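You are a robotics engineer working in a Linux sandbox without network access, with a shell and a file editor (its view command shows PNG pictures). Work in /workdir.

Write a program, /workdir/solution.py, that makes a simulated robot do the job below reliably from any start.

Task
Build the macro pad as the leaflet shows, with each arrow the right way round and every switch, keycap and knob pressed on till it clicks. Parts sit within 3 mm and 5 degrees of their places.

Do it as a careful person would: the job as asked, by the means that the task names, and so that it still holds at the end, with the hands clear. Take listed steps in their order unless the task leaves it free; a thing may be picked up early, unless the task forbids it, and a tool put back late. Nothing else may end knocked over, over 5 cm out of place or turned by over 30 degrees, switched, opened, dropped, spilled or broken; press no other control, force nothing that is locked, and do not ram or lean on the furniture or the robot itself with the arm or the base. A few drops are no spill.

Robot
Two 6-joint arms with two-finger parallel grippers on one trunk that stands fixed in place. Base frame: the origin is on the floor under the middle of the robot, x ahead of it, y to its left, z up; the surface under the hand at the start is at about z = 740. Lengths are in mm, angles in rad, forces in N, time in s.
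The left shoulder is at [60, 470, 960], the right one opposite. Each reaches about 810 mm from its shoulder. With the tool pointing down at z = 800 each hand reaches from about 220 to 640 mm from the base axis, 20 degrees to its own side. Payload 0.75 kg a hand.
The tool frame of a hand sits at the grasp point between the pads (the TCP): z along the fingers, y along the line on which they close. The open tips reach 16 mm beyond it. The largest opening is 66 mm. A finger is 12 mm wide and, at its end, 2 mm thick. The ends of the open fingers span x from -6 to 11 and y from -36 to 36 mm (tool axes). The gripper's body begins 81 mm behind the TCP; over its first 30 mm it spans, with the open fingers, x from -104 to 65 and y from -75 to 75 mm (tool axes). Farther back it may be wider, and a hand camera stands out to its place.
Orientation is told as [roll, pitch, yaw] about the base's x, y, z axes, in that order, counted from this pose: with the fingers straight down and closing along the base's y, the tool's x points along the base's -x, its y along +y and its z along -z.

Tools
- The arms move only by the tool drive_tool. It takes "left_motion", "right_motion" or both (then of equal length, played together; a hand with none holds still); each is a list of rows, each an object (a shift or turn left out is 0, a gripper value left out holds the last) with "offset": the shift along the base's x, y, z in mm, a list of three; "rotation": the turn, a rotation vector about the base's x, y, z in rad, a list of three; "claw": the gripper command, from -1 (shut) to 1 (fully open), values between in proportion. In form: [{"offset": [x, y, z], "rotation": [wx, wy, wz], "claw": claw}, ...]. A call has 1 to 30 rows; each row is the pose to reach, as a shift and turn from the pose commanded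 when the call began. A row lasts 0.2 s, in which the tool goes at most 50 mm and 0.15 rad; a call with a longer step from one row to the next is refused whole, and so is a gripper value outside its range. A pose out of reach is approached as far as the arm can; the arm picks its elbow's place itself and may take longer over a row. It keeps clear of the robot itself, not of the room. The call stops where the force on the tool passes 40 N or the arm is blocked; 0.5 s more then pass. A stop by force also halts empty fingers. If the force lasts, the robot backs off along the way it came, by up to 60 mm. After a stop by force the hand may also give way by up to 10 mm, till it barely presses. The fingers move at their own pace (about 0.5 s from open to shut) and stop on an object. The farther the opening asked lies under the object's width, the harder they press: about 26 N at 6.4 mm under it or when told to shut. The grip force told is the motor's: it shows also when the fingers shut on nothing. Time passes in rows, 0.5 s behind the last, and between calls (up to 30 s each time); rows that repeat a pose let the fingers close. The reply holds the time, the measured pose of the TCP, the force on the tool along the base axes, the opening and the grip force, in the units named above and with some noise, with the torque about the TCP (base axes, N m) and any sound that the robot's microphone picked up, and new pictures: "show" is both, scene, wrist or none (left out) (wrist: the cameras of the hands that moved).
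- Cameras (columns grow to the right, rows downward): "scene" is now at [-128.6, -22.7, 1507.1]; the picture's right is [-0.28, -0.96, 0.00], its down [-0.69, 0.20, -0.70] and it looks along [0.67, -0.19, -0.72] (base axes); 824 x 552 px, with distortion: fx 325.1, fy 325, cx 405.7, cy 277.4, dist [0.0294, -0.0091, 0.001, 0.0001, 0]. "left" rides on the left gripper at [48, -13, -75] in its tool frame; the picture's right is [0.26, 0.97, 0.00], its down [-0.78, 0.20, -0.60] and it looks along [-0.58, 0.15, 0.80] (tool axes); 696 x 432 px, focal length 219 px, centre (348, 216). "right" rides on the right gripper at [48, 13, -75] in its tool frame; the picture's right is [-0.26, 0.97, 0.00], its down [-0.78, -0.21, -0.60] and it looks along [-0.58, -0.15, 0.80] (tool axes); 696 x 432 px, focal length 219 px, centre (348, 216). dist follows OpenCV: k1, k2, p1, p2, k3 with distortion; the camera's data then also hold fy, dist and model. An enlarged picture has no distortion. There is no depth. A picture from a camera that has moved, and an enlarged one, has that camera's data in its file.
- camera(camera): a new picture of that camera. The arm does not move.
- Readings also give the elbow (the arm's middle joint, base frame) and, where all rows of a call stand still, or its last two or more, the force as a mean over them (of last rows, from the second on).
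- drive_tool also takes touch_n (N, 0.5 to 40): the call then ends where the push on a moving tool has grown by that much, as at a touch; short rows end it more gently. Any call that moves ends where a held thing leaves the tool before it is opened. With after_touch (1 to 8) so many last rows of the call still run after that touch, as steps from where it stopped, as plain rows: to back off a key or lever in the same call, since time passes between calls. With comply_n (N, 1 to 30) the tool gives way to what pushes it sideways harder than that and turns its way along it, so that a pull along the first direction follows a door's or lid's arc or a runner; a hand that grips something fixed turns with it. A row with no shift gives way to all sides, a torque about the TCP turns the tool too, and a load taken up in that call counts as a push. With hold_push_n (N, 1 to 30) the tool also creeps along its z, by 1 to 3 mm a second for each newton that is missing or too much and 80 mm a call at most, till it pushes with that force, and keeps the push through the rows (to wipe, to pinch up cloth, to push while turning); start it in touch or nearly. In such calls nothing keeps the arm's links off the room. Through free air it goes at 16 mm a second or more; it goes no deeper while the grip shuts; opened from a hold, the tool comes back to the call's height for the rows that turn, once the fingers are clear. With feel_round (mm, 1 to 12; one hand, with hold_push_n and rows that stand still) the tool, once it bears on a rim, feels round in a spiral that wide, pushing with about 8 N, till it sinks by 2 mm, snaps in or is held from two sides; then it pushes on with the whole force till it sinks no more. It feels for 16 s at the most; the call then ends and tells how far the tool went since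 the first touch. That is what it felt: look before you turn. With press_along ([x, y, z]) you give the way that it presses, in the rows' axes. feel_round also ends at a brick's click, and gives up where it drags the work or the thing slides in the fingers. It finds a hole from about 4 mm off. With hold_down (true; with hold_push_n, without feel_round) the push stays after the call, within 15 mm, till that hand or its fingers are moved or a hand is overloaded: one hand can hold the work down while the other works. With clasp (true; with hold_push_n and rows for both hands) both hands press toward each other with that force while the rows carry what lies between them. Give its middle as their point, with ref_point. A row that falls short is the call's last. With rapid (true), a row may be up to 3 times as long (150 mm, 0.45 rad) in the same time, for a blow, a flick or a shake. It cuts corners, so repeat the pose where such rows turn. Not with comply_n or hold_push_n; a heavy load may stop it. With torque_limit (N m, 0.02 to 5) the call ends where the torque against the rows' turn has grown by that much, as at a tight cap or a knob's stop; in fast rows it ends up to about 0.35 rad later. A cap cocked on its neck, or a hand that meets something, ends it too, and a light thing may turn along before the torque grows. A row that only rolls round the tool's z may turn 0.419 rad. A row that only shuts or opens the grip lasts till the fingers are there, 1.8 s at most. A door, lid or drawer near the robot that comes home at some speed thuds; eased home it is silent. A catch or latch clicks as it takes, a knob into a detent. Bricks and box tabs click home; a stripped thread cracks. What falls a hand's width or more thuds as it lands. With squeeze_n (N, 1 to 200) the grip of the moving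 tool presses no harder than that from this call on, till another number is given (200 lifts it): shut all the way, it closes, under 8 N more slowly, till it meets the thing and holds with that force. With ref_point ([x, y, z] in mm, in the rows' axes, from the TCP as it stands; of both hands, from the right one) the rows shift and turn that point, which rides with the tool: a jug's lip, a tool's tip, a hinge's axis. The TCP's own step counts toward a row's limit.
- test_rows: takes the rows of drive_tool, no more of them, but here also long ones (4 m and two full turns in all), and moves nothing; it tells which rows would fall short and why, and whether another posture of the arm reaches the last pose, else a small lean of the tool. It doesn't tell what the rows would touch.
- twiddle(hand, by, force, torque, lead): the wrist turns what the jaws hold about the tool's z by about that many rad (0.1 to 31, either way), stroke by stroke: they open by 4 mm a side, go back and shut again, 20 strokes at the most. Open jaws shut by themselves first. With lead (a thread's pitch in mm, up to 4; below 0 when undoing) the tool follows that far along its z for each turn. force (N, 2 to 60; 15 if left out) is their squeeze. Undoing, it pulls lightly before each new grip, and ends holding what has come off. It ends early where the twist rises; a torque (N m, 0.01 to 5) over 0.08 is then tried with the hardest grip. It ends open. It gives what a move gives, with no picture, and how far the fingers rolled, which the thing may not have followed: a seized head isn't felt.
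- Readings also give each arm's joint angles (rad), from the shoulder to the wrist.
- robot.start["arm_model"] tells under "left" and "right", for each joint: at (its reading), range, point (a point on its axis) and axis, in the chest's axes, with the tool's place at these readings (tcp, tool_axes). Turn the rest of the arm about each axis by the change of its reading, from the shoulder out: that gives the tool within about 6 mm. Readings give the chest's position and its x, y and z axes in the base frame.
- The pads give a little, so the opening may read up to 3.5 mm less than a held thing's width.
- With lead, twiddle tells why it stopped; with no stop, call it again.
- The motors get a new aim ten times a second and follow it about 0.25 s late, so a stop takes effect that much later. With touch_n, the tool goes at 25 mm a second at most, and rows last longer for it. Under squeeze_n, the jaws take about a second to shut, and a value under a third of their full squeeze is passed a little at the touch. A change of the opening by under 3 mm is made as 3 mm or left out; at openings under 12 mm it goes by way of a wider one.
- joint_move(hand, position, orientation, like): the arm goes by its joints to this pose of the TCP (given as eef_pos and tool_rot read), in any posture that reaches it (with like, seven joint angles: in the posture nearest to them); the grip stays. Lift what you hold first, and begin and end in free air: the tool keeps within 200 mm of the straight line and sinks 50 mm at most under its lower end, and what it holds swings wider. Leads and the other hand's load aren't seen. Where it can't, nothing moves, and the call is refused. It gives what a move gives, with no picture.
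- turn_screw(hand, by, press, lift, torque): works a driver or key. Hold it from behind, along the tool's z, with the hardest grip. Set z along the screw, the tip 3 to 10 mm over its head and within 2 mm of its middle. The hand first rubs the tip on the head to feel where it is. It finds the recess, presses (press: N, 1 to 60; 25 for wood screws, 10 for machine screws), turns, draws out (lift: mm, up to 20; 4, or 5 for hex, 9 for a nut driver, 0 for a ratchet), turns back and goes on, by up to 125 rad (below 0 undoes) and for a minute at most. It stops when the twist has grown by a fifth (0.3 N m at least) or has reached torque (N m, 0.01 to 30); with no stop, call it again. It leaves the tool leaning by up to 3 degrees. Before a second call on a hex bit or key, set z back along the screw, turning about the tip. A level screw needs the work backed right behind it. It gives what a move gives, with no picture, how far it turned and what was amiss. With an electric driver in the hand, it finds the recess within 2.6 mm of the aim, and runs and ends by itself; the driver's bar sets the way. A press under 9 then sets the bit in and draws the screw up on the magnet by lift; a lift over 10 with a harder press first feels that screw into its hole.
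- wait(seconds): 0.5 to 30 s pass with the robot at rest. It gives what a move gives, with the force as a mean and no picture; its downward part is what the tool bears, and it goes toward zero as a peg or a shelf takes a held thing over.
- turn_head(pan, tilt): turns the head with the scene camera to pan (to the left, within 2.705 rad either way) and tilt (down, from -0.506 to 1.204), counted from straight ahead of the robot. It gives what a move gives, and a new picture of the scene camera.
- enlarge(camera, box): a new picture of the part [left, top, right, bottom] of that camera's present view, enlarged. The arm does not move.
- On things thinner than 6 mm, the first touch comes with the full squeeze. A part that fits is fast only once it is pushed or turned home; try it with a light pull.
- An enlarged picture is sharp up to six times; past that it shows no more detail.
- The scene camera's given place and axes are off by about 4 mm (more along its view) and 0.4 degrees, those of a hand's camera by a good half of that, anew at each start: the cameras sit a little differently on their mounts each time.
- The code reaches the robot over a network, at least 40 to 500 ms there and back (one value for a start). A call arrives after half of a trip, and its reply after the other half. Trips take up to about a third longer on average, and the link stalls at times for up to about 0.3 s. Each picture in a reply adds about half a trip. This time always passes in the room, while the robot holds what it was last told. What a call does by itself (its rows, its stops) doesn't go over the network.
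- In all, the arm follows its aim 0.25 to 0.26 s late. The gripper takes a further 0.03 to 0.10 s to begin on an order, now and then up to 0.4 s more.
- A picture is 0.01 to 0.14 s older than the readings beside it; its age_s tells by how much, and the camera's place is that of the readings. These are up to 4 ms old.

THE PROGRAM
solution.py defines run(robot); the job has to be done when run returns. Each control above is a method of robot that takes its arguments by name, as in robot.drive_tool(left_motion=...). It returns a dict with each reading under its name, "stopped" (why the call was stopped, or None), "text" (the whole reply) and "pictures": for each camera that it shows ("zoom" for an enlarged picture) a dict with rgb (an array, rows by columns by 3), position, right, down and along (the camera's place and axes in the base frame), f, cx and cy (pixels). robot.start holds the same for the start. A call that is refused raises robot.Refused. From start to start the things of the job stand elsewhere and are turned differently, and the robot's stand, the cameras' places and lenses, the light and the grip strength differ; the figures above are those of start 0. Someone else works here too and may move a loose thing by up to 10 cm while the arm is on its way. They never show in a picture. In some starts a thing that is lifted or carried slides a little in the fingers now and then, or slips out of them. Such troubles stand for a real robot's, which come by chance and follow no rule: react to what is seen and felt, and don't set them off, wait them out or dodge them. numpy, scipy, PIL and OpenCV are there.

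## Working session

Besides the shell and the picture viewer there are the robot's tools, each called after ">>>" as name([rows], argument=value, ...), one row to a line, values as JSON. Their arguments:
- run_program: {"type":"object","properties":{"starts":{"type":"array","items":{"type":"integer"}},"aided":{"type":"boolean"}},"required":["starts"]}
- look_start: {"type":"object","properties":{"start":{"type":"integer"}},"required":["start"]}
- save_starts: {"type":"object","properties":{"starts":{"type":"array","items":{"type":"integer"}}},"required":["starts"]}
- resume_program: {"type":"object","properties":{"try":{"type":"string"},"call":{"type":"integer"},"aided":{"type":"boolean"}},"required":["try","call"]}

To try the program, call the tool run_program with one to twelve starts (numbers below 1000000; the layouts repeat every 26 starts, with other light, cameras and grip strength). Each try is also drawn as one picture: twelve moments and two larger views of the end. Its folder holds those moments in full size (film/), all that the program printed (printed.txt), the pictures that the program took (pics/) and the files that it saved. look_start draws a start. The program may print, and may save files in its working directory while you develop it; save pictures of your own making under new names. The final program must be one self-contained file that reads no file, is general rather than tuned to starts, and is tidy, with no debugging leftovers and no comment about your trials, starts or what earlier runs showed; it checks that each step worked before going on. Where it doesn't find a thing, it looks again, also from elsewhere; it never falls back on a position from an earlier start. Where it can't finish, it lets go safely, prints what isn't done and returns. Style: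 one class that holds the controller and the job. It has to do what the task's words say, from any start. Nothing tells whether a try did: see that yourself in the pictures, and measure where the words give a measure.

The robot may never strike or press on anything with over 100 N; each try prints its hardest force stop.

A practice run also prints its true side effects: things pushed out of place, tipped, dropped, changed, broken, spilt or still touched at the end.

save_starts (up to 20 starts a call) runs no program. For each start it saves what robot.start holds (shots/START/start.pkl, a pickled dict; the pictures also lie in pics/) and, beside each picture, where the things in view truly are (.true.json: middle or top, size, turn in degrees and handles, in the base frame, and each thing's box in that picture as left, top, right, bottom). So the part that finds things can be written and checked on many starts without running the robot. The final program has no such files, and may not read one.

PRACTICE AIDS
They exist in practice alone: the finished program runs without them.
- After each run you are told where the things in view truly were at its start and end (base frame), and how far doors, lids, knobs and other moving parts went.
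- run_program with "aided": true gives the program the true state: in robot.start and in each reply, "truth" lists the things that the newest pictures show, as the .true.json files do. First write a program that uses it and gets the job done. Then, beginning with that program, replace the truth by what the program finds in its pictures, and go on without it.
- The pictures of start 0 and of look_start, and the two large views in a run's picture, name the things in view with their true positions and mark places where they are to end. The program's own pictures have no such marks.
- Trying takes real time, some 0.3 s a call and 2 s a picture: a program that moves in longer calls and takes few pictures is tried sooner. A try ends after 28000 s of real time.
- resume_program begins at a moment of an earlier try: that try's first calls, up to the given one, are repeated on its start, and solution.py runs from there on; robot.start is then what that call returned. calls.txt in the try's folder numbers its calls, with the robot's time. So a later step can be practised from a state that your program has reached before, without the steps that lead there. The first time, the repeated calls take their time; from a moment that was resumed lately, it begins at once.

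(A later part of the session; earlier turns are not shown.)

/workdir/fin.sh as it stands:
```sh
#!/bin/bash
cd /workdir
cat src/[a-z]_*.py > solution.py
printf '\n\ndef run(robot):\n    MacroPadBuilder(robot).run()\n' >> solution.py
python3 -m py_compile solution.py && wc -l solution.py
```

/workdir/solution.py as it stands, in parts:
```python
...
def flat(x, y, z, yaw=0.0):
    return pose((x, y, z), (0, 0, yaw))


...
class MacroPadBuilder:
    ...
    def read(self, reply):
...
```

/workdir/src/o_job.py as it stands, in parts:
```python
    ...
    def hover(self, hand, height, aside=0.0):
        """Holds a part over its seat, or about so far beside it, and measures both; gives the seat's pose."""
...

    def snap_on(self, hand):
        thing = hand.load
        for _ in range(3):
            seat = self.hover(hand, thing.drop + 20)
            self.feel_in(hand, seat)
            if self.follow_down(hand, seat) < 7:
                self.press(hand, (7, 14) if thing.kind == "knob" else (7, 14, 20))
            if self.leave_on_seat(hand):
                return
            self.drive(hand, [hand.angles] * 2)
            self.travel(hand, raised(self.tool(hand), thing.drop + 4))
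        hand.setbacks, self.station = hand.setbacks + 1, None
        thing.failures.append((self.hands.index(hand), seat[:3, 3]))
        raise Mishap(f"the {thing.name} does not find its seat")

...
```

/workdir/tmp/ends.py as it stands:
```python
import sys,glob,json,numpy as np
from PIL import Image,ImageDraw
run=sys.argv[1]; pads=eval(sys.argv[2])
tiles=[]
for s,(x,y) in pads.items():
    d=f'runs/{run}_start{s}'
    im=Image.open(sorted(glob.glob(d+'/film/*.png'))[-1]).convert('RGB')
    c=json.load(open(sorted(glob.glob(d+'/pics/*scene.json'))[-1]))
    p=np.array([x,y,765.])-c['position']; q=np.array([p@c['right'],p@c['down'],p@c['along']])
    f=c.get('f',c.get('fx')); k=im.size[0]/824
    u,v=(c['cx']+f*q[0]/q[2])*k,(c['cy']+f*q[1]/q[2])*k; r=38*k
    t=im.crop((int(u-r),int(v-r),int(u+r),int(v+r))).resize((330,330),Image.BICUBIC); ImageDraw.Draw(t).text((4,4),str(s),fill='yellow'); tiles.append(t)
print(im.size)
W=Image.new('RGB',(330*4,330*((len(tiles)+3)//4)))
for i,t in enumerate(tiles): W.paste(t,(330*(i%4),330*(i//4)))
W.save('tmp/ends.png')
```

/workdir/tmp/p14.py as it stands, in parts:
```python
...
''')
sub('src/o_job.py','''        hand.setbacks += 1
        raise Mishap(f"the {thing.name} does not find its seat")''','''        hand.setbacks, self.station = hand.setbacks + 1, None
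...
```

>>> run_program(starts=[1076,1067,1073], aided=true)

```text
start 1076: the program ran to its end; ended at 929 s after 398 calls; force stops 0; side effects: none; picture: runs/057_start1076/film.png
truly, at the start (base frame, mm): macro pad case middle [460.0, 56.0, 750.0], turned -85.0 degrees; keypad circuit board middle [586.0, 59.0, 749.0], turned -104.0 degrees; switch plate middle [297.0, -69.0, 756.0], turned -96.0 degrees; key switch middle [410.0, 241.0, 748.0], turned -128.0 degrees; red keycap middle [520.0, -106.0, 746.0], turned -96.0 degrees; key switch middle [329.0, 50.0, 748.0], turned -96.0 degrees; orange keycap middle [473.0, -72.0, 746.0], turned 39.0 degrees; key switch middle [412.0, 181.0, 748.0], turned -95.0 degrees; yellow keycap middle [448.0, -179.0, 746.0], turned 1.0 degrees; key switch middle [469.0, 225.0, 748.0], turned -103.0 degrees; green keycap middle [385.0, -82.0, 746.0], turned -8.0 degrees; key switch middle [539.0, 224.0, 748.0], turned -104.0 degrees; blue keycap middle [510.0, -150.0, 746.0], turned -47.0 degrees; key switch middle [545.0, 173.0, 748.0], turned -87.0 degrees; purple keycap middle [458.0, -130.0, 746.0], turned -94.0 degrees; gold knob middle [593.0, 190.0, 748.0], turned 55.0 degrees
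truly, at the end (base frame, mm): macro pad case middle [378.0, 1.0, 750.0], turned -12.0 degrees; keypad circuit board middle [379.0, 3.0, 761.0], turned -13.0 degrees; switch plate middle [379.0, 3.0, 756.0], turned -12.0 degrees; key switch middle [355.0, -6.0, 762.0], turned -102.0 degrees; red keycap middle [337.0, 26.0, 769.0], turned -104.0 degrees; key switch middle [361.0, 20.0, 762.0], turned -102.0 degrees; orange keycap middle [361.0, 20.0, 769.0], turned -12.0 degrees; key switch middle [380.0, -12.0, 762.0], turned -102.0 degrees; yellow keycap middle [385.0, 15.0, 769.0], turned -12.0 degrees; key switch middle [385.0, 15.0, 762.0], turned -103.0 degrees; green keycap middle [331.0, -1.0, 769.0], turned -12.0 degrees; key switch middle [337.0, 26.0, 762.0], turned -102.0 degrees; blue keycap middle [355.0, -6.0, 769.0], turned -13.0 degrees; key switch middle [331.0, -1.0, 762.0], turned 168.0 degrees; purple keycap middle [380.0, -12.0, 769.0], turned -13.0 degrees; gold knob middle [421.0, 7.0, 769.0], turned -32.0 degrees
The macro pad is built.
B-B-B+P+s+s+s+s+s+s+c+c+c+c+c+c+k+kk+ real 1481

start 1067: the program ran to its end; ended at 1154 s after 556 calls; force stops 0; side effects: none; picture: runs/057_start1067/film.png
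truly, at the start (base frame, mm): macro pad case middle [466.0, 1.0, 750.0], turned -103.0 degrees; keypad circuit board middle [450.0, 195.0, 764.0], turned 175.0 degrees; switch plate middle [310.0, -56.0, 756.0], turned -80.0 degrees; red keycap middle [595.0, -95.0, 746.0], turned -78.0 degrees; key switch middle [398.0, 169.0, 748.0], turned -102.0 degrees; orange keycap middle [439.0, -133.0, 746.0], turned 65.0 degrees; yellow keycap middle [534.0, -134.0, 746.0], turned -127.0 degrees; key switch middle [447.0, 159.0, 748.0], turned -102.0 degrees; green keycap middle [482.0, -155.0, 746.0], turned 82.0 degrees; blue keycap middle [430.0, -197.0, 746.0], turned -130.0 degrees; key switch middle [496.0, 148.0, 748.0], turned -102.0 degrees; purple keycap middle [468.0, -238.0, 746.0], turned 141.0 degrees; gold knob middle [552.0, 70.0, 748.0], turned 70.0 degrees; silver knob middle [555.0, -88.0, 748.0], turned -60.0 degrees; plate rest middle [310.0, -56.0, 747.0], turned -80.0 degrees; yellow plug middle [345.0, -294.0, 748.0], turned 90.0 degrees
truly, at the end (base frame, mm): macro pad case middle [386.0, -128.0, 750.0], turned -135.0 degrees; keypad circuit board middle [388.0, -130.0, 761.0], turned -135.0 degrees; switch plate middle [388.0, -130.0, 756.0], turned -135.0 degrees; red keycap middle [430.0, -107.0, 769.0], turned -136.0 degrees; key switch middle [430.0, -107.0, 762.0], turned 133.0 degrees; orange keycap middle [412.0, -125.0, 769.0], turned -136.0 degrees; yellow keycap middle [395.0, -143.0, 769.0], turned -135.0 degrees; key switch middle [395.0, -143.0, 762.0], turned 134.0 degrees; green keycap middle [411.0, -88.0, 769.0], turned -136.0 degrees; key switch middle [412.0, -125.0, 762.0], turned 44.0 degrees; blue keycap middle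 [393.0, -106.0, 769.0], turned -136.0 degrees; key switch middle [411.0, -88.0, 762.0], turned 134.0 degrees; purple keycap middle [376.0, -124.0, 769.0], turned -135.0 degrees; gold knob middle [369.0, -168.0, 769.0], turned 22.0 degrees; silver knob middle [350.0, -149.0, 769.0], turned -10.0 degrees; fan shroud middle [343.0, 510.0, 758.0], turned -90.0 degrees
Trouble: the yellow does not find its seat
Trouble: the silver is not where it was
Trouble: the silver does not find its seat
Trouble: the silver does not find its seat
The macro pad is built.
B+P+s+s+s+s+s+s+c+c+c+~r~r~rc+c+c+k-!~r~r~r~r~r~rk+ real 1943

start 1073: the program ran to its end; ended at 1170 s after 599 calls; force stops 0; side effects: none; picture: runs/057_start1073/film.png
truly, at the start (base frame, mm): macro pad case middle [470.0, 109.0, 750.0], turned 170.0 degrees; keypad circuit board middle [338.0, 306.0, 749.0], turned 147.0 degrees; switch plate middle [328.0, 60.0, 756.0], turned -87.0 degrees; key switch middle [462.0, 190.0, 748.0], turned -84.0 degrees; red keycap middle [521.0, -12.0, 746.0], turned -81.0 degrees; key switch middle [382.0, 211.0, 748.0], turned -127.0 degrees; orange keycap middle [471.0, -13.0, 746.0], turned -30.0 degrees; key switch middle [438.0, 283.0, 748.0], turned -110.0 degrees; yellow keycap middle [415.0, -25.0, 746.0], turned -67.0 degrees; key switch middle [579.0, 239.0, 748.0], turned -78.0 degrees; green keycap middle [459.0, 29.0, 746.0], turned 129.0 degrees; key switch middle [488.0, 275.0, 748.0], turned -121.0 degrees; blue keycap middle [512.0, -97.0, 746.0], turned -91.0 degrees; key switch middle [478.0, 237.0, 748.0], turned -80.0 degrees; purple keycap middle [366.0, -108.0, 746.0], turned 160.0 degrees; gold knob middle [567.0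, 296.0, 748.0], turned -112.0 degrees
truly, at the end (base frame, mm): macro pad case middle [438.0, 153.0, 750.0], turned 175.0 degrees; keypad circuit board middle [438.0, 151.0, 761.0], turned 175.0 degrees; switch plate middle [438.0, 151.0, 756.0], turned 175.0 degrees; key switch middle [433.0, 138.0, 762.0], turned 175.0 degrees; red keycap middle [483.0, 133.0, 769.0], turned -5.0 degrees; key switch middle [460.0, 162.0, 762.0], turned 174.0 degrees; orange keycap middle [458.0, 136.0, 769.0], turned 174.0 degrees; key switch middle [485.0, 160.0, 762.0], turned 174.0 degrees; yellow keycap middle [433.0, 138.0, 769.0], turned -5.0 degrees; key switch middle [458.0, 136.0, 762.0], turned 174.0 degrees; green keycap middle [485.0, 160.0, 769.0], turned 176.0 degrees; key switch middle [436.0, 165.0, 762.0], turned 175.0 degrees; blue keycap middle [460.0, 162.0, 769.0], turned 174.0 degrees; key switch middle [483.0, 133.0, 762.0], turned 175.0 degrees; purple keycap middle [436.0, 165.0, 769.0], turned 175.0 degrees; gold knob middle [397.0, 141.0, 769.0], turned -162.0 degrees
Trouble: the blue is not where it was
Trouble: the yellow does not find its seat
Trouble: the silver does not find its seat
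Trouble: the silver does not find its seat
The macro pad is built.
B+P-P-P+s+s+s+s+s+s+c+c+c+~l~l~lc+c+c+k+~l~l~l~l~l~lk+ real 2015
```

```bash
cd /workdir && cp final_v14.py solution.py; awk '/take gold/{p=1} p' runs/057_start1076/log.txt | grep -v "adopt\|      drv" | cut -c1-170 | head -70
```

```text
[367 847s] take gold left  tool tilt 0.3 lean 0.0 cost 2.6 at [590. 191. 740.] 2 tilt 0 stop None
     fit 370 192 0.41 326 [ 0.2  0.6 -1.   0.   0.1  4.3] sd [2.4 2.4 0.6 0.3 0.3 6.5]
     fit 375 192 0.61 250 [-0.3 -1.2  0.  -0.3 -0.1 -0. ] sd [0.5 1.  0.6 1.7 0.9 0.9]
     fit 375 192 0.61 245 [-0.3 -1.3 -0.1 -0.2 -0.1  2.9] sd [ 1.1  3.5  3.  11.2  3.7  5.5]
    load [-1.2 -0.1  0.4 -0.1 -0.3  0.1]  
     fit 376 1602 0.54 1854 [-1.2  1.7 -0.5 -0.   0.3  0.4] sd [2.4 2.4 0.7 0.3 0.3 1.2]
     fit 376 1602 0.54 1850 [-1.4 -1.7 -3.  -0.1  0.4  0.4] sd [3.1 3.1 2.1 1.5 1.5 1.3]
     fit 376 1602 0.54 1856 [-1.3  4.8  1.6 -0.1  0.5  0.4] sd [3.1 3.1 2.1 1.5 1.5 1.3]
[376 871s] feel gold span 548 q [ 0.82  0.9   1.09  0.31  0.97 -1.08] tilt 0.31 ()
      rel 377 [ -2.2  -1.3  13.1   7.9 -15.2  -0.4] F [ 0.4 -0.4  1.6] o 17.7
      rel 378 [ -3.1  -0.8   9.3   8.4 -15.   -0.7] F [0.4 0.3 9.7] o 17.7
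      rel 379 [ -0.8   0.6   9.9   7.9 -14.9  -0.1] F [-5.6  5.4  4.1] o 17.7
      rel 380 [-0.7  1.3 10.   0.3  0.4  0. ] F [-5.5  7.1 10.1] o 17.7
      rel 381 [ 0.5  2.2  9.9  0.2 -0.3 -0.3] F [-2.9  3.2 11. ] o 17.7
      rel 382 [ 1.2  3.7 12.2  0.3 -0.4 -0.3] F [-1.1  0.3 -2.1] o 17.7
      rel 383 [ 1.7  4.1 24.9  0.2 -0.2 -0.5] F [-0.2 -0.9 -2.9] o 17.7
     fit 385 192 0.6 248 [-0.6 -2.2  0.  -3.7  1.2 -0. ] sd [0.5 1.  0.6 1.7 0.9 0.9]
     fit 385 192 0.61 249 [-0.7 -2.2  0.  -3.8  1.3 -1.3] sd [ 1.1  3.5  3.  11.2  3.7  5.5]
    load [-2.2 -0.2  0.6  0.4 -3.8 -0.1]  
     fit 386 1602 0.51 1737 [ 0.5 -0.4 -0.1  0.2  0.5 -0.7] sd [2.3 2.3 0.7 0.3 0.3 1.2]
     fit 386 1602 0.51 1735 [ 0.4 -3.7 -2.5  0.3  0.6 -0.7] sd [3.  3.  2.1 1.5 1.5 1.3]
     fit 386 1602 0.51 1739 [ 0.5  2.8  2.2  0.3  0.6 -0.7] sd [3.  3.  2.1 1.5 1.5 1.3]
[386 896s] feel gold span 557 q [ 0.84  0.93  1.01  0.24  1.04 -1.03] tilt 0.25 ()
      rel 387 [ -2.1  -1.9  13.5   8.  -15.3  -0.2] F [-0.8 -0.4  1.3] o 17.7
      rel 388 [ -2.8  -1.9   9.5   8.3 -14.9  -0.4] F [-0.1  0.6 10.3] o 17.7
      rel 389 [ -0.   -0.8   9.7   8.  -15.   -0.4] F [-4.2  3.6  1.2] o 17.7
      rel 390 [-1.1 -1.2  2.8  0.1  0.3 -0.2] F [-3.  2.  2.] o 17.7
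      rel 391 [-0.3 -0.7  1.   0.3  0.1 -0.2] F [-0.6  0.9  9. ] o 17.7
      rel 392 [-0.5 -0.7  0.6  0.7  0.3 -0.5] F [ 2.  -2.9 13.1] o 17.7
   !! 393 None heard: snap
      rel 393 [-1.1 -1.  -0.3  1.3  0.8 -1. ] F [-0.8 -1.1 18.4] o 17.7
[393 918s] pressed gold True
```

```bash
cd /workdir && grep -h "SHAM\|station\|take case" runs/057_start1067/log.txt runs/057_start1073/log.txt | cut -c1-150 | uniq -f2 | tail -24; cat > tmp/p15.py <<'E'
def sub(path, old, new):
    s=open(path).read(); assert s.count(old)==1,(path,old,s.count(old)); open(path,'w').write(s.replace(old,new))
sub('src/o_job.py','''    def snap_on(self, hand):
        thing = hand.load
        for _ in range(3):
            seat = self.hover(hand, thing.drop + 20)
''','''    def snap_on(self, hand):
        """Feels a part onto its seat and presses it home; if it has failed before, the aim is varied a little."""
        thing = hand.load
        for attempt in range(3):
            seat = self.hover(hand, thing.drop + 20)
            if thing.failures and attempt:
                seat = seat @ flat(*self.chance.normal(size=2), 0)
''')
E
python tmp/p15.py && ./fin.sh && awk 'length>120' solution.py; cp solution.py final_v15.py; cp -r src src_v15; python -c "
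from solution import *
print(np.eye(4) @ flat(*np.random.default_rng(0).normal(size=2), 0))"; diff final_v14.py solution.py
```

```text
[88 152s] station 39.3 stay [69.9] pad [471.   6.] -102 cpu 4
[88 152s] take case right  tool tilt 0.45 lean -0.0 cost 39.3 at [471.   6. 740.] -102 tilt 0 stop (array([418., -11.]), -61)
[195 388s] station 27.3 stay [24.6] pad [407.  -3.] -58 cpu 3
[282 588s] SHAM yellow right
[309 629s] station 22.3 stay [21.7] pad [402.  -0.] -57 cpu 3
[438 919s] SHAM silver right
[469 969s] station 8.5 stay [9.4] pad [402.  -1.] -57 cpu 1
[469 969s] take case right  tool tilt 0.3 lean 0.0 cost 8.5 at [402.  -1. 740.] -57 tilt 0 stop (array([ 465., -120.]), -42)
[488 1015s] SHAM silver right
[517 1070s] station 5.5 stay [10.1] pad [ 466. -119.] -41 cpu 1
[517 1070s] take case right  tool tilt 0.0 lean -0.0 cost 5.5 at [ 466. -119.  740.] -41 tilt 0 stop (array([ 390., -128.]), -136)
[90 146s] station 78.2 stay [40.7] pad [469. 108.] 170 cpu 5
[116 192s] station 39.3 stay [40.8] pad [469. 108.] 170 cpu 5
[116 192s] take case left  tool tilt 0.15 lean -0.0 cost 39.3 at [469. 108. 740.] 170 tilt 0 stop (array([451., 109.]), -147)
[332 644s] SHAM yellow left
[359 678s] station 22.8 stay [28.2] pad [447. 114.] -146 cpu 3
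[359 678s] take case left  tool tilt 0.0 lean -0.0 cost 22.8 at [447. 114. 740.] -146 tilt 0 stop (array([517., 195.]), -149)
[489 964s] SHAM silver left
[518 1005s] station 5.0 stay [10.4] pad [519. 192.] -150 cpu 1
[518 1005s] take case left  tool tilt 0.15 lean -0.0 cost 5.0 at [519. 192. 740.] -150 tilt 0 stop (array([422.,  49.]), 97)
[540 1053s] SHAM silver left
[569 1104s] station 6.0 stay [10.3] pad [426.  51.] 99 cpu 1
[569 1104s] take case left  tool tilt 0.15 lean 0.0 cost 6.0 at [426.  51. 740.] 99 tilt 0 stop (array([436., 158.]), 176)
2183 solution.py
[[ 1.          0.          0.          0.12573022]
 [ 0.          1.          0.         -0.13210486]
 [ 0.          0.          1.          0.        ]
 [ 0.          0.          0.          1.        ]]
1044c1044
<                        seated=False, presses=0, misses=[], slot=self.new_slot(np.ones(6)), **KINDS[sort])
---
>                        seated=False, presses=0, misses=[], failures=[], slot=self.new_slot(np.ones(6)), **KINDS[sort])
1607c1607,1608
<         """Like reach_costs, for a part that may be turned onto its seat in any way that looks the same."""
---
>         """Like reach_costs, for a part that may be turned onto its seat in any way that looks the same. A hand that
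>         has failed to seat it is a worse choice for seats at about that place."""
1608a1610,1611
>         for side, place in thing.failures:
>             cost[:, side] += 2.5 * DETOUR * np.exp(-(norm(seats[:, None, None, :3, 3] - place) / 50) ** 2)
2009a2013
>         """Feels a part onto its seat and presses it home; if it has failed before, the aim is varied a little."""
2011c2015
<         for _ in range(3):
---
>         for attempt in range(3):
2012a2017,2018
>             if thing.failures and attempt:
>                 seat = seat @ flat(*self.chance.normal(size=2), 0)
2020c2026,2027
<         hand.setbacks += 1
---
>         hand.setbacks, self.station = hand.setbacks + 1, None
>         thing.failures.append((self.hands.index(hand), seat[:3, 3]))
```

>>> run_program(starts=[1078,1079,1080,1081,1082,1083,1084,1085,1086,1087,1088,1089])

```text
start 1078: the program ran to its end; ended at 845 s after 404 calls; force stops 0; side effects: none; picture: runs/058_start1078/film.png
truly, at the start (base frame, mm): macro pad case middle [535.0, 1.0, 750.0], turned -170.0 degrees; keypad circuit board middle [414.0, 39.0, 749.0], turned 91.0 degrees; switch plate middle [306.0, -40.0, 756.0], turned -93.0 degrees; key switch middle [349.0, 262.0, 748.0], turned -74.0 degrees; red keycap middle [538.0, -97.0, 746.0], turned -98.0 degrees; key switch middle [451.0, 95.0, 748.0], turned -93.0 degrees; orange keycap middle [424.0, -92.0, 746.0], turned 130.0 degrees; key switch middle [451.0, 136.0, 748.0], turned -69.0 degrees; yellow keycap middle [609.0, -119.0, 746.0], turned 37.0 degrees; key switch middle [610.0, 171.0, 748.0], turned -56.0 degrees; green keycap middle [466.0, -92.0, 746.0], turned 124.0 degrees; key switch middle [446.0, 265.0, 748.0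], turned -116.0 degrees; blue keycap middle [369.0, -81.0, 746.0], turned -116.0 degrees; key switch middle [487.0, 130.0, 748.0], turned -122.0 degrees; purple keycap middle [387.0, -118.0, 746.0], turned 88.0 degrees; gold knob middle [624.0, 241.0, 748.0], turned -22.0 degrees
truly, at the end (base frame, mm): macro pad case middle [397.0, 25.0, 750.0], turned 120.0 degrees; keypad circuit board middle [395.0, 24.0, 761.0], turned 120.0 degrees; switch plate middle [395.0, 24.0, 756.0], turned 120.0 degrees; key switch middle [394.0, -1.0, 762.0], turned 31.0 degrees; red keycap middle [407.0, -22.0, 769.0], turned -59.0 degrees; key switch middle [381.0, 21.0, 762.0], turned -150.0 degrees; orange keycap middle [394.0, -1.0, 769.0], turned 120.0 degrees; key switch middle [407.0, -22.0, 762.0], turned -58.0 degrees; yellow keycap middle [381.0, 21.0, 769.0], turned 29.0 degrees; key switch middle [430.0, -9.0, 762.0], turned -60.0 degrees; green keycap middle [430.0, -9.0, 769.0], turned 119.0 degrees; key switch middle [405.0, 34.0, 762.0], turned 120.0 degrees; blue keycap middle [417.0, 13.0, 769.0], turned 120.0 degrees; key switch middle [417.0, 13.0, 762.0], turned -150.0 degrees; purple keycap middle [405.0, 34.0, 769.0], turned 120.0 degrees; gold knob middle [363.0, 52.0, 769.0], turned 31.0 degrees
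The macro pad is built.

start 1079: the program ran to its end; ended at 1060 s after 486 calls; force stops 0; side effects: none; picture: runs/058_start1079/film.png
truly, at the start (base frame, mm): macro pad case middle [551.0, -79.0, 750.0], turned 107.0 degrees; keypad circuit board middle [381.0, 76.0, 759.0], turned 177.0 degrees; switch plate middle [318.0, -137.0, 756.0], turned -89.0 degrees; key switch middle [414.0, 112.0, 748.0], turned -84.0 degrees; red keycap middle [598.0, -198.0, 746.0], turned -97.0 degrees; orange keycap middle [435.0, -94.0, 746.0], turned -43.0 degrees; key switch middle [462.0, -46.0, 748.0], turned -113.0 degrees; yellow keycap middle [476.0, -266.0, 746.0], turned -91.0 degrees; key switch middle [482.0, 31.0, 748.0], turned -112.0 degrees; green keycap middle [405.0, -186.0, 746.0], turned 92.0 degrees; key switch middle [394.0, 6.0, 748.0], turned -73.0 degrees; blue keycap middle [375.0, -221.0, 746.0], turned -86.0 degrees; key switch middle [560.0, 49.0, 748.0], turned -124.0 degrees; purple keycap middle [434.0, -135.0, 746.0], turned 142.0 degrees; gold knob middle [602.0, 100.0, 748.0], turned 115.0 degrees; silver knob middle [604.0, -263.0, 748.0], turned -90.0 degrees
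truly, at the end (base frame, mm): macro pad case middle [481.0, -171.0, 750.0], turned 64.0 degrees; keypad circuit board middle [479.0, -170.0, 761.0], turned 64.0 degrees; switch plate middle [479.0, -170.0, 756.0], turned 64.0 degrees; key switch middle [457.0, -183.0, 762.0], turned 64.0 degrees; red keycap middle [447.0, -206.0, 769.0], turned 154.0 degrees; key switch middle [447.0, -206.0, 762.0], turned 155.0 degrees; orange keycap middle [457.0, -183.0, 769.0], turned 65.0 degrees; key switch middle [471.0, -217.0, 762.0], turned -115.0 degrees; yellow keycap middle [468.0, -160.0, 769.0], turned -116.0 degrees; key switch middle [492.0, -172.0, 762.0], turned 154.0 degrees; green keycap middle [471.0, -217.0, 769.0], turned 63.0 degrees; key switch middle [468.0, -160.0, 762.0], turned -27.0 degrees; blue keycap middle [482.0, -195.0, 769.0], turned 64.0 degrees; key switch middle [482.0, -195.0, 762.0], turned -114.0 degrees; purple keycap middle [492.0, -172.0, 769.0], turned 64.0 degrees; gold knob middle [484.0, -128.0, 769.0], turned -49.0 degrees
Trouble: the switch is not where it was
The macro pad is built.

start 1080: the program ran to its end; ended at 864 s after 401 calls; force stops 0; side effects: none; picture: runs/058_start1080/film.png
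truly, at the start (base frame, mm): macro pad case middle [461.0, -18.0, 750.0], turned -84.0 degrees; keypad circuit board middle [578.0, -54.0, 749.0], turned 119.0 degrees; switch plate middle [309.0, -46.0, 756.0], turned -107.0 degrees; key switch middle [275.0, 133.0, 748.0], turned -58.0 degrees; red keycap middle [542.0, -102.0, 746.0], turned -97.0 degrees; key switch middle [408.0, 152.0, 748.0], turned -125.0 degrees; orange keycap middle [473.0, -161.0, 746.0], turned -41.0 degrees; key switch middle [490.0, 79.0, 748.0], turned -94.0 degrees; yellow keycap middle [512.0, -224.0, 746.0], turned 78.0 degrees; key switch middle [384.0, 76.0, 748.0], turned -97.0 degrees; green keycap middle [392.0, -161.0, 746.0], turned -123.0 degrees; key switch middle [401.0, 202.0, 748.0], turned -64.0 degrees; blue keycap middle [465.0, -242.0, 746.0], turned -73.0 degrees; key switch middle [524.0, 133.0, 748.0], turned -116.0 degrees; purple keycap middle [289.0, -197.0, 746.0], turned -106.0 degrees; gold knob middle [589.0, 126.0, 748.0], turned -29.0 degrees
truly, at the end (base frame, mm): macro pad case middle [392.0, -18.0, 750.0], turned -72.0 degrees; keypad circuit board middle [394.0, -17.0, 761.0], turned -72.0 degrees; switch plate middle [394.0, -16.0, 756.0], turned -72.0 degrees; key switch middle [408.0, -16.0, 762.0], turned -163.0 degrees; red keycap middle [393.0, 31.0, 769.0], turned -162.0 degrees; key switch middle [383.0, -25.0, 762.0], turned -72.0 degrees; orange keycap middle [401.0, 8.0, 769.0], turned -73.0 degrees; key switch middle [375.0, -1.0, 762.0], turned -162.0 degrees; yellow keycap middle [408.0, -16.0, 769.0], turned -161.0 degrees; key switch middle [393.0, 31.0, 762.0], turned -164.0 degrees; green keycap middle [367.0, 23.0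, 769.0], turned -71.0 degrees; key switch middle [401.0, 8.0, 762.0], turned -164.0 degrees; blue keycap middle [375.0, -1.0, 769.0], turned -72.0 degrees; key switch middle [367.0, 23.0, 762.0], turned -164.0 degrees; purple keycap middle [383.0, -25.0, 769.0], turned -72.0 degrees; gold knob middle [420.0, -50.0, 769.0], turned -109.0 degrees
Trouble: the switch is not where it was
The macro pad is built.

start 1081: the program ran to its end; ended at 813 s after 378 calls; force stops 0; side effects: none; picture: runs/058_start1081/film.png
truly, at the start (base frame, mm): macro pad case middle [443.0, 33.0, 750.0], turned 89.0 degrees; keypad circuit board middle [294.0, 167.0, 757.0], turned 95.0 degrees; switch plate middle [312.0, -114.0, 756.0], turned -103.0 degrees; key switch middle [400.0, 200.0, 748.0], turned -81.0 degrees; red keycap middle [471.0, -191.0, 746.0], turned 2.0 degrees; key switch middle [409.0, 147.0, 748.0], turned -56.0 degrees; orange keycap middle [370.0, 26.0, 746.0], turned 71.0 degrees; key switch middle [444.0, 205.0, 748.0], turned -100.0 degrees; yellow keycap middle [490.0, -95.0, 746.0], turned -156.0 degrees; key switch middle [541.0, 88.0, 748.0], turned -87.0 degrees; green keycap middle [408.0, -74.0, 746.0], turned 171.0 degrees; key switch middle [545.0, 182.0, 748.0], turned -101.0 degrees; blue keycap middle [573.0, -177.0, 746.0], turned -119.0 degrees; key switch middle [546.0, 144.0, 748.0], turned -76.0 degrees; purple keycap middle [384.0, -189.0, 746.0], turned 174.0 degrees; gold knob middle [586.0, 198.0, 748.0], turned 64.0 degrees
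truly, at the end (base frame, mm): macro pad case middle [387.0, 40.0, 750.0], turned 55.0 degrees; keypad circuit board middle [385.0, 41.0, 761.0], turned 55.0 degrees; switch plate middle [385.0, 41.0, 756.0], turned 55.0 degrees; key switch middle [370.0, -4.0, 762.0], turned -34.0 degrees; red keycap middle [348.0, 11.0, 769.0], turned 55.0 degrees; key switch middle [348.0, 11.0, 762.0], turned -33.0 degrees; orange keycap middle [362.0, 32.0, 769.0], turned 55.0 degrees; key switch middle [399.0, 37.0, 762.0], turned -35.0 degrees; yellow keycap middle [377.0, 52.0, 769.0], turned -127.0 degrees; key switch middle [362.0, 32.0, 762.0], turned 145.0 degrees; green keycap middle [370.0, -4.0, 769.0], turned 54.0 degrees; key switch middle [384.0, 16.0, 762.0], turned -124.0 degrees; blue keycap middle [384.0, 16.0, 769.0], turned 55.0 degrees; key switch middle [377.0, 52.0, 762.0], turned -126.0 degrees; purple keycap middle [399.0, 37.0, 769.0], turned 54.0 degrees; gold knob middle [398.0, 82.0, 769.0], turned 122.0 degrees
The macro pad is built.

start 1082: the program ran to its end; ended at 1043 s after 462 calls; force stops 0; side effects: none; picture: runs/058_start1082/film.png
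truly, at the start (base frame, mm): macro pad case middle [528.0, -6.0, 750.0], turned 4.0 degrees; keypad circuit board middle [565.0, 82.0, 749.0], turned -177.0 degrees; switch plate middle [315.0, -53.0, 756.0], turned -113.0 degrees; key switch middle [454.0, 72.0, 748.0], turned -127.0 degrees; red keycap middle [499.0, -83.0, 746.0], turned -24.0 degrees; key switch middle [420.0, 34.0, 748.0], turned -110.0 degrees; orange keycap middle [554.0, -156.0, 746.0], turned 180.0 degrees; key switch middle [476.0, 217.0, 748.0], turned -64.0 degrees; yellow keycap middle [451.0, -145.0, 746.0], turned -95.0 degrees; key switch middle [390.0, 138.0, 748.0], turned -95.0 degrees; green keycap middle [445.0, -97.0, 746.0], turned -111.0 degrees; key switch middle [469.0, 144.0, 748.0], turned -59.0 degrees; blue keycap middle [387.0, -192.0, 746.0], turned 96.0 degrees; key switch middle [520.0, 180.0, 748.0], turned -102.0 degrees; purple keycap middle [512.0, -182.0, 746.0], turned 137.0 degrees; gold knob middle [611.0, 125.0, 748.0], turned 4.0 degrees
truly, at the end (base frame, mm): macro pad case middle [387.0, -78.0, 750.0], turned 64.0 degrees; keypad circuit board middle [385.0, -77.0, 761.0], turned 64.0 degrees; switch plate middle [386.0, -77.0, 756.0], turned 64.0 degrees; key switch middle [364.0, -90.0, 762.0], turned -116.0 degrees; red keycap middle [353.0, -112.0, 769.0], turned -116.0 degrees; key switch middle [377.0, -124.0, 762.0], turned 154.0 degrees; orange keycap middle [364.0, -90.0, 769.0], turned 64.0 degrees; key switch middle [388.0, -102.0, 762.0], turned -26.0 degrees; yellow keycap middle [375.0, -67.0, 769.0], turned -26.0 degrees; key switch middle [399.0, -79.0, 762.0], turned 154.0 degrees; green keycap middle [377.0, -124.0, 769.0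], turned 63.0 degrees; key switch middle [353.0, -112.0, 762.0], turned 65.0 degrees; blue keycap middle [388.0, -102.0, 769.0], turned 64.0 degrees; key switch middle [375.0, -67.0, 762.0], turned -116.0 degrees; purple keycap middle [399.0, -79.0, 769.0], turned 64.0 degrees; gold knob middle [391.0, -35.0, 769.0], turned 49.0 degrees
Trouble: stopped in row 8 (right hand): the held thing left the tool; the commanded pose is now the measured one
Trouble: stopped in row 5 (left hand): the held thing left the tool; the commanded pose is now the measured one
The macro pad is built.

start 1083: the program ran to its end; ended at 965 s after 476 calls; force stops 0; side effects: none; picture: runs/058_start1083/film.png
truly, at the start (base frame, mm): macro pad case middle [541.0, 188.0, 750.0], turned 178.0 degrees; keypad circuit board middle [351.0, 180.0, 759.0], turned -134.0 degrees; switch plate middle [354.0, 34.0, 756.0], turned -92.0 degrees; key switch middle [407.0, 293.0, 748.0], turned -65.0 degrees; red keycap middle [642.0, 115.0, 746.0], turned 106.0 degrees; key switch middle [471.0, 331.0, 748.0], turned -97.0 degrees; orange keycap middle [414.0, 36.0, 746.0], turned 39.0 degrees; key switch middle [573.0, 368.0, 748.0], turned -91.0 degrees; yellow keycap middle [547.0, -13.0, 746.0], turned 34.0 degrees; key switch middle [519.0, 300.0, 748.0], turned -89.0 degrees; green keycap middle [469.0, 0.0, 746.0], turned 7.0 degrees; key switch middle [499.0, 372.0, 748.0], turned -114.0 degrees; blue keycap middle [538.0, -58.0, 746.0], turned 173.0 degrees; key switch middle [583.0, 313.0, 748.0], turned -67.0 degrees; purple keycap middle [435.0, -65.0, 746.0], turned 94.0 degrees; gold knob middle [655.0, 255.0, 748.0], turned -94.0 degrees
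truly, at the end (base frame, mm): macro pad case middle [458.0, 217.0, 750.0], turned 160.0 degrees; keypad circuit board middle [456.0, 215.0, 761.0], turned 160.0 degrees; switch plate middle [456.0, 215.0, 756.0], turned 160.0 degrees; key switch middle [495.0, 186.0, 762.0], turned -19.0 degrees; red keycap middle [495.0, 186.0, 769.0], turned 162.0 degrees; key switch middle [480.0, 220.0, 762.0], turned -111.0 degrees; orange keycap middle [471.0, 195.0, 769.0], turned 162.0 degrees; key switch middle [504.0, 212.0, 762.0], turned -21.0 degrees; yellow keycap middle [448.0, 203.0, 769.0], turned -20.0 degrees; key switch middle [448.0, 203.0, 762.0], turned -108.0 degrees; green keycap middle [504.0, 212.0, 769.0], turned 163.0 degrees; key switch middle [457.0, 229.0, 762.0], turned -19.0 degrees; blue keycap middle [480.0, 220.0, 769.0], turned 160.0 degrees; key switch middle [471.0, 195.0, 762.0], turned -109.0 degrees; purple keycap middle [457.0, 229.0, 769.0], turned 162.0 degrees; gold knob middle [414.0, 215.0, 769.0], turned -3.0 degrees
The macro pad is built.

start 1084: the program ran to its end; ended at 877 s after 414 calls; force stops 0; side effects: none; picture: runs/058_start1084/film.png
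truly, at the start (base frame, mm): macro pad case middle [536.0, 97.0, 750.0], turned 12.0 degrees; keypad circuit board middle [478.0, -96.0, 755.0], turned -41.0 degrees; switch plate middle [314.0, -26.0, 756.0], turned -101.0 degrees; key switch middle [399.0, 248.0, 748.0], turned -138.0 degrees; red keycap middle [592.0, -74.0, 746.0], turned -63.0 degrees; key switch middle [418.0, 183.0, 748.0], turned -75.0 degrees; orange keycap middle [486.0, -10.0, 746.0], turned 71.0 degrees; key switch middle [449.0, 246.0, 748.0], turned -60.0 degrees; yellow keycap middle [529.0, -162.0, 746.0], turned 92.0 degrees; key switch middle [428.0, 131.0, 748.0], turned -53.0 degrees; green keycap middle [420.0, -59.0, 746.0], turned -156.0 degrees; key switch middle [475.0, 182.0, 748.0], turned -89.0 degrees; blue keycap middle [397.0, -202.0, 746.0], turned -149.0 degrees; key switch middle [537.0, 228.0, 748.0], turned -61.0 degrees; purple keycap middle [316.0, -131.0, 746.0], turned -71.0 degrees; gold knob middle [593.0, 197.0, 748.0], turned 142.0 degrees
truly, at the end (base frame, mm): macro pad case middle [420.0, 30.0, 750.0], turned -42.0 degrees; keypad circuit board middle [421.0, 32.0, 761.0], turned -42.0 degrees; switch plate middle [421.0, 32.0, 756.0], turned -42.0 degrees; key switch middle [415.0, 56.0, 762.0], turned -132.0 degrees; red keycap middle [396.0, 73.0, 769.0], turned -43.0 degrees; key switch middle [396.0, 73.0, 762.0], turned -41.0 degrees; orange keycap middle [415.0, 56.0, 769.0], turned -42.0 degrees; key switch middle [378.0, 53.0, 762.0], turned -40.0 degrees; yellow keycap middle [433.0, 39.0, 769.0], turned -42.0 degrees; key switch middle [415.0, 19.0, 762.0], turned -41.0 degrees; green keycap middle [378.0, 53.0, 769.0], turned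 -41.0 degrees; key switch middle [396.0, 36.0, 762.0], turned -130.0 degrees; blue keycap middle [396.0, 36.0, 769.0], turned -43.0 degrees; key switch middle [433.0, 39.0, 762.0], turned -42.0 degrees; purple keycap middle [415.0, 19.0, 769.0], turned -43.0 degrees; gold knob middle [460.0, 15.0, 769.0], turned 77.0 degrees
The macro pad is built.

start 1085: the program ran to its end; ended at 764 s after 374 calls; force stops 0; side effects: none; picture: runs/058_start1085/film.png
truly, at the start (base frame, mm): macro pad case middle [479.0, -26.0, 750.0], turned 166.0 degrees; keypad circuit board middle [445.0, 152.0, 765.0], turned -106.0 degrees; switch plate middle [309.0, -83.0, 756.0], turned -93.0 degrees; key switch middle [414.0, 198.0, 748.0], turned -78.0 degrees; red keycap middle [434.0, -172.0, 746.0], turned -104.0 degrees; orange keycap middle [530.0, -114.0, 746.0], turned -64.0 degrees; yellow keycap middle [493.0, -162.0, 746.0], turned -114.0 degrees; green keycap middle [429.0, -119.0, 746.0], turned -81.0 degrees; key switch middle [549.0, 184.0, 748.0], turned -96.0 degrees; blue keycap middle [478.0, -207.0, 746.0], turned 119.0 degrees; key switch middle [517.0, 68.0, 748.0], turned -121.0 degrees; purple keycap middle [432.0, -214.0, 746.0], turned 81.0 degrees; gold knob middle [571.0, 148.0, 748.0], turned -2.0 degrees; silver knob middle [537.0, -190.0, 748.0], turned 37.0 degrees; plate rest middle [309.0, -83.0, 747.0], turned -93.0 degrees; board rest middle [330.0, 85.0, 747.0], turned -90.0 degrees
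truly, at the end (base frame, mm): macro pad case middle [411.0, 13.0, 750.0], turned 41.0 degrees; keypad circuit board middle [410.0, 15.0, 761.0], turned 41.0 degrees; switch plate middle [410.0, 15.0, 756.0], turned 41.0 degrees; key switch middle [403.0, -9.0, 762.0], turned -139.0 degrees; red keycap middle [366.0, -5.0, 769.0], turned -140.0 degrees; key switch middle [366.0, -5.0, 762.0], turned -48.0 degrees; orange keycap middle [385.0, 11.0, 769.0], turned 41.0 degrees; key switch middle [384.0, -26.0, 762.0], turned 131.0 degrees; yellow keycap middle [404.0, 27.0, 769.0], turned -140.0 degrees; green keycap middle [384.0, -26.0, 769.0], turned 40.0 degrees; key switch middle [404.0, 27.0, 762.0], turned -139.0 degrees; blue keycap middle [403.0, -9.0, 769.0], turned 40.0 degrees; key switch middle [422.0, 7.0, 762.0], turned -139.0 degrees; purple keycap middle [422.0, 7.0, 769.0], turned 39.0 degrees; gold knob middle [432.0, 51.0, 769.0], turned -77.0 degrees; silver knob middle [449.0, 30.0, 769.0], turned 148.0 degrees
The macro pad is built.

start 1086: the program ran to its end; ended at 1127 s after 473 calls; force stops 0; side effects: none; picture: runs/058_start1086/film.png
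truly, at the start (base frame, mm): macro pad case middle [460.0, 88.0, 750.0], turned -21.0 degrees; keypad circuit board middle [485.0, -91.0, 756.0], turned 22.0 degrees; switch plate middle [304.0, 36.0, 756.0], turned -95.0 degrees; key switch middle [382.0, 215.0, 748.0], turned 116.0 degrees; key switch middle [503.0, 196.0, 748.0], turned -117.0 degrees; orange keycap middle [466.0, -52.0, 746.0], turned 102.0 degrees; key switch middle [361.0, 276.0, 748.0], turned -114.0 degrees; yellow keycap middle [527.0, -125.0, 746.0], turned 112.0 degrees; key switch middle [465.0, 174.0, 748.0], turned -65.0 degrees; green keycap middle [377.0, -39.0, 746.0], turned -103.0 degrees; key switch middle [577.0, 267.0, 748.0], turned -126.0 degrees; blue keycap middle [483.0, -224.0, 746.0], turned -145.0 degrees; key switch middle [497.0, 284.0, 748.0], turned -114.0 degrees; purple keycap middle [390.0, -104.0, 746.0], turned -77.0 degrees; gold knob middle [563.0, 200.0, 748.0], turned 137.0 degrees; silver knob middle [587.0, -88.0, 748.0], turned -99.0 degrees
truly, at the end (base frame, mm): macro pad case middle [385.0, -88.0, 750.0], turned -108.0 degrees; keypad circuit board middle [388.0, -88.0, 761.0], turned -108.0 degrees; switch plate middle [388.0, -88.0, 756.0], turned -108.0 degrees; key switch middle [416.0, -49.0, 762.0], turned -21.0 degrees; red keycap middle [416.0, -49.0, 769.0], turned -18.0 degrees; key switch middle [400.0, -96.0, 762.0], turned 161.0 degrees; orange keycap middle [408.0, -72.0, 769.0], turned -108.0 degrees; key switch middle [382.0, -64.0, 762.0], turned 162.0 degrees; yellow keycap middle [400.0, -96.0, 769.0], turned -108.0 degrees; key switch middle [408.0, -72.0, 762.0], turned -111.0 degrees; green keycap middle [390.0,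 -40.0, 769.0], turned -108.0 degrees; key switch middle [390.0, -40.0, 762.0], turned 160.0 degrees; blue keycap middle [382.0, -64.0, 769.0], turned -107.0 degrees; key switch middle [374.0, -88.0, 762.0], turned 162.0 degrees; purple keycap middle [374.0, -88.0, 769.0], turned -108.0 degrees; gold knob middle [389.0, -130.0, 769.0], turned 125.0 degrees
Trouble: stopped in row 6 (left hand): the held thing left the tool; the commanded pose is now the measured one
Trouble: the hand does not get to its place
The macro pad is built.

start 1087: the program ran to its end; ended at 820 s after 411 calls; force stops 0; side effects: none; picture: runs/058_start1087/film.png
truly, at the start (base frame, mm): macro pad case middle [525.0, -119.0, 750.0], turned -147.0 degrees; keypad circuit board middle [410.0, 54.0, 765.0], turned -93.0 degrees; switch plate middle [336.0, -205.0, 756.0], turned -105.0 degrees; key switch middle [436.0, -19.0, 748.0], turned -118.0 degrees; red keycap middle [528.0, -240.0, 746.0], turned 84.0 degrees; key switch middle [384.0, 22.0, 748.0], turned -60.0 degrees; orange keycap middle [580.0, -234.0, 746.0], turned -52.0 degrees; yellow keycap middle [446.0, -329.0, 746.0], turned -109.0 degrees; green keycap middle [407.0, -176.0, 746.0], turned 163.0 degrees; key switch middle [576.0, 73.0, 748.0], turned -126.0 degrees; blue keycap middle [492.0, -276.0, 746.0], turned -84.0 degrees; key switch middle [483.0, 20.0, 748.0], turned -132.0 degrees; purple keycap middle [384.0, -322.0, 746.0], turned -97.0 degrees; gold knob middle [603.0, 169.0, 748.0], turned -160.0 degrees; silver knob middle [587.0, -304.0, 748.0], turned -44.0 degrees; scorched fan middle [335.0, 220.0, 750.0], turned -90.0 degrees
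truly, at the end (base frame, mm): macro pad case middle [455.0, -154.0, 750.0], turned -68.0 degrees; keypad circuit board middle [458.0, -153.0, 761.0], turned -68.0 degrees; switch plate middle [458.0, -152.0, 756.0], turned -68.0 degrees; key switch middle [437.0, -138.0, 762.0], turned -159.0 degrees; red keycap middle [453.0, -105.0, 769.0], turned -158.0 degrees; key switch middle [472.0, -151.0, 762.0], turned -67.0 degrees; orange keycap middle [462.0, -128.0, 769.0], turned -68.0 degrees; key switch middle [428.0, -115.0, 762.0], turned -70.0 degrees; yellow keycap middle [472.0, -151.0, 769.0], turned 22.0 degrees; key switch middle [453.0, -105.0, 762.0], turned 23.0 degrees; green keycap middle [428.0, -115.0, 769.0], turned -68.0 degrees; key switch middle [462.0, -128.0, 762.0], turned -68.0 degrees; blue keycap middle [437.0, -138.0, 769.0], turned -68.0 degrees; purple keycap middle [447.0, -161.0, 769.0], turned -68.0 degrees; gold knob middle [486.0, -184.0, 769.0], turned 80.0 degrees; silver knob middle [461.0, -195.0, 769.0], turned -114.0 degrees
The macro pad is built.

start 1088: the program ran to its end; ended at 1309 s after 554 calls; force stops 0; side effects: none; picture: runs/058_start1088/film.png
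truly, at the start (base frame, mm): macro pad case middle [549.0, 18.0, 750.0], turned 84.0 degrees; keypad circuit board middle [414.0, -40.0, 749.0], turned -86.0 degrees; switch plate middle [315.0, -111.0, 756.0], turned -89.0 degrees; key switch middle [414.0, 81.0, 748.0], turned -64.0 degrees; red keycap middle [537.0, -124.0, 746.0], turned -8.0 degrees; key switch middle [419.0, 172.0, 748.0], turned -115.0 degrees; orange keycap middle [454.0, -14.0, 746.0], turned -99.0 degrees; key switch middle [555.0, 123.0, 748.0], turned -113.0 degrees; yellow keycap middle [579.0, -166.0, 746.0], turned -160.0 degrees; key switch middle [590.0, 143.0, 748.0], turned -77.0 degrees; green keycap middle [378.0, -102.0, 746.0], turned 12.0 degrees; key switch middle [456.0, 219.0, 748.0], turned -94.0 degrees; blue keycap middle [486.0, -138.0, 746.0], turned 8.0 degrees; key switch middle [480.0, 51.0, 748.0], turned -88.0 degrees; purple keycap middle [438.0, -207.0, 746.0], turned -27.0 degrees; gold knob middle [626.0, 209.0, 748.0], turned -52.0 degrees
truly, at the end (base frame, mm): macro pad case middle [439.0, -209.0, 750.0], turned 30.0 degrees; keypad circuit board middle [438.0, -207.0, 761.0], turned 30.0 degrees; switch plate middle [438.0, -207.0, 756.0], turned 30.0 degrees; key switch middle [405.0, -241.0, 762.0], turned -61.0 degrees; red keycap middle [391.0, -218.0, 769.0], turned 30.0 degrees; key switch middle [426.0, -229.0, 762.0], turned -59.0 degrees; orange keycap middle [413.0, -205.0, 769.0], turned 30.0 degrees; key switch middle [435.0, -193.0, 762.0], turned -150.0 degrees; yellow keycap middle [435.0, -193.0, 769.0], turned 30.0 degrees; key switch middle [391.0, -218.0, 762.0], turned -62.0 degrees; green keycap middle [405.0, -241.0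, 769.0], turned 29.0 degrees; key switch middle [448.0, -216.0, 762.0], turned 31.0 degrees; blue keycap middle [426.0, -229.0, 769.0], turned 29.0 degrees; purple keycap middle [448.0, -216.0, 769.0], turned 30.0 degrees; gold knob middle [466.0, -175.0, 769.0], turned -109.0 degrees; silver knob middle [479.0, -198.0, 769.0], turned -144.0 degrees
Trouble: the case is not where it was
The macro pad is built.

start 1089: the program ran to its end; ended at 905 s after 383 calls; force stops 0; side effects: none; picture: runs/058_start1089/film.png
truly, at the start (base frame, mm): macro pad case middle [491.0, 6.0, 750.0], turned 156.0 degrees; keypad circuit board middle [447.0, -155.0, 749.0], turned 117.0 degrees; switch plate middle [316.0, -57.0, 756.0], turned -94.0 degrees; key switch middle [397.0, 174.0, 748.0], turned -64.0 degrees; red keycap middle [529.0, -95.0, 746.0], turned -104.0 degrees; key switch middle [422.0, 121.0, 748.0], turned -62.0 degrees; orange keycap middle [473.0, -109.0, 746.0], turned 33.0 degrees; key switch middle [563.0, 172.0, 748.0], turned -69.0 degrees; yellow keycap middle [599.0, -191.0, 746.0], turned 62.0 degrees; key switch middle [593.0, 120.0, 748.0], turned -62.0 degrees; green keycap middle [346.0, -146.0, 746.0], turned -1.0 degrees; key switch middle [420.0, 220.0, 748.0], turned -60.0 degrees; blue keycap middle [390.0, -99.0, 746.0], turned -121.0 degrees; key switch middle [541.0, 121.0, 748.0], turned -112.0 degrees; purple keycap middle [392.0, -180.0, 746.0], turned 50.0 degrees; gold knob middle [635.0, 110.0, 748.0], turned 78.0 degrees
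truly, at the end (base frame, mm): macro pad case middle [391.0, 12.0, 750.0], turned 91.0 degrees; keypad circuit board middle [388.0, 12.0, 761.0], turned 91.0 degrees; switch plate middle [388.0, 12.0, 756.0], turned 91.0 degrees; key switch middle [375.0, -9.0, 762.0], turned -179.0 degrees; red keycap middle [375.0, -34.0, 769.0], turned -89.0 degrees; key switch middle [402.0, -33.0, 762.0], turned -180.0 degrees; orange keycap middle [375.0, -9.0, 769.0], turned 91.0 degrees; key switch middle [402.0, -8.0, 762.0], turned -89.0 degrees; yellow keycap middle [375.0, 16.0, 769.0], turned -179.0 degrees; key switch middle [375.0, -34.0, 762.0], turned -89.0 degrees; green keycap middle [402.0, -33.0, 769.0], turned 90.0 degrees; key switch middle [402.0, 17.0, 762.0], turned 179.0 degrees; blue keycap middle [402.0, -8.0, 769.0], turned 90.0 degrees; key switch middle [375.0, 16.0, 762.0], turned -88.0 degrees; purple keycap middle [402.0, 17.0, 769.0], turned 91.0 degrees; gold knob middle [374.0, 52.0, 769.0], turned 144.0 degrees
The macro pad is built.
```

```bash
cd /workdir && cmp solution.py final_v15.py && echo same && python tmp/ends.py 058 "{1078:(397,25),1079:(481,-171),1080:(392,-18),1081:(387,40),1082:(387,-78),1083:(458,217),1084:(420,30),1085:(411,13),1086:(385,-88),1087:(455,-154),1088:(439,-209),1089:(391,12)}"; ls -la tmp/ends.png; grep -n "open(\|pickle\|truth\|imwrite\|np.save\|np.load" solution.py | head
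```

```text
same
(640, 400)
-rw-r--r-- 1 agent agent 835521 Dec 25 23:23 tmp/ends.png
```

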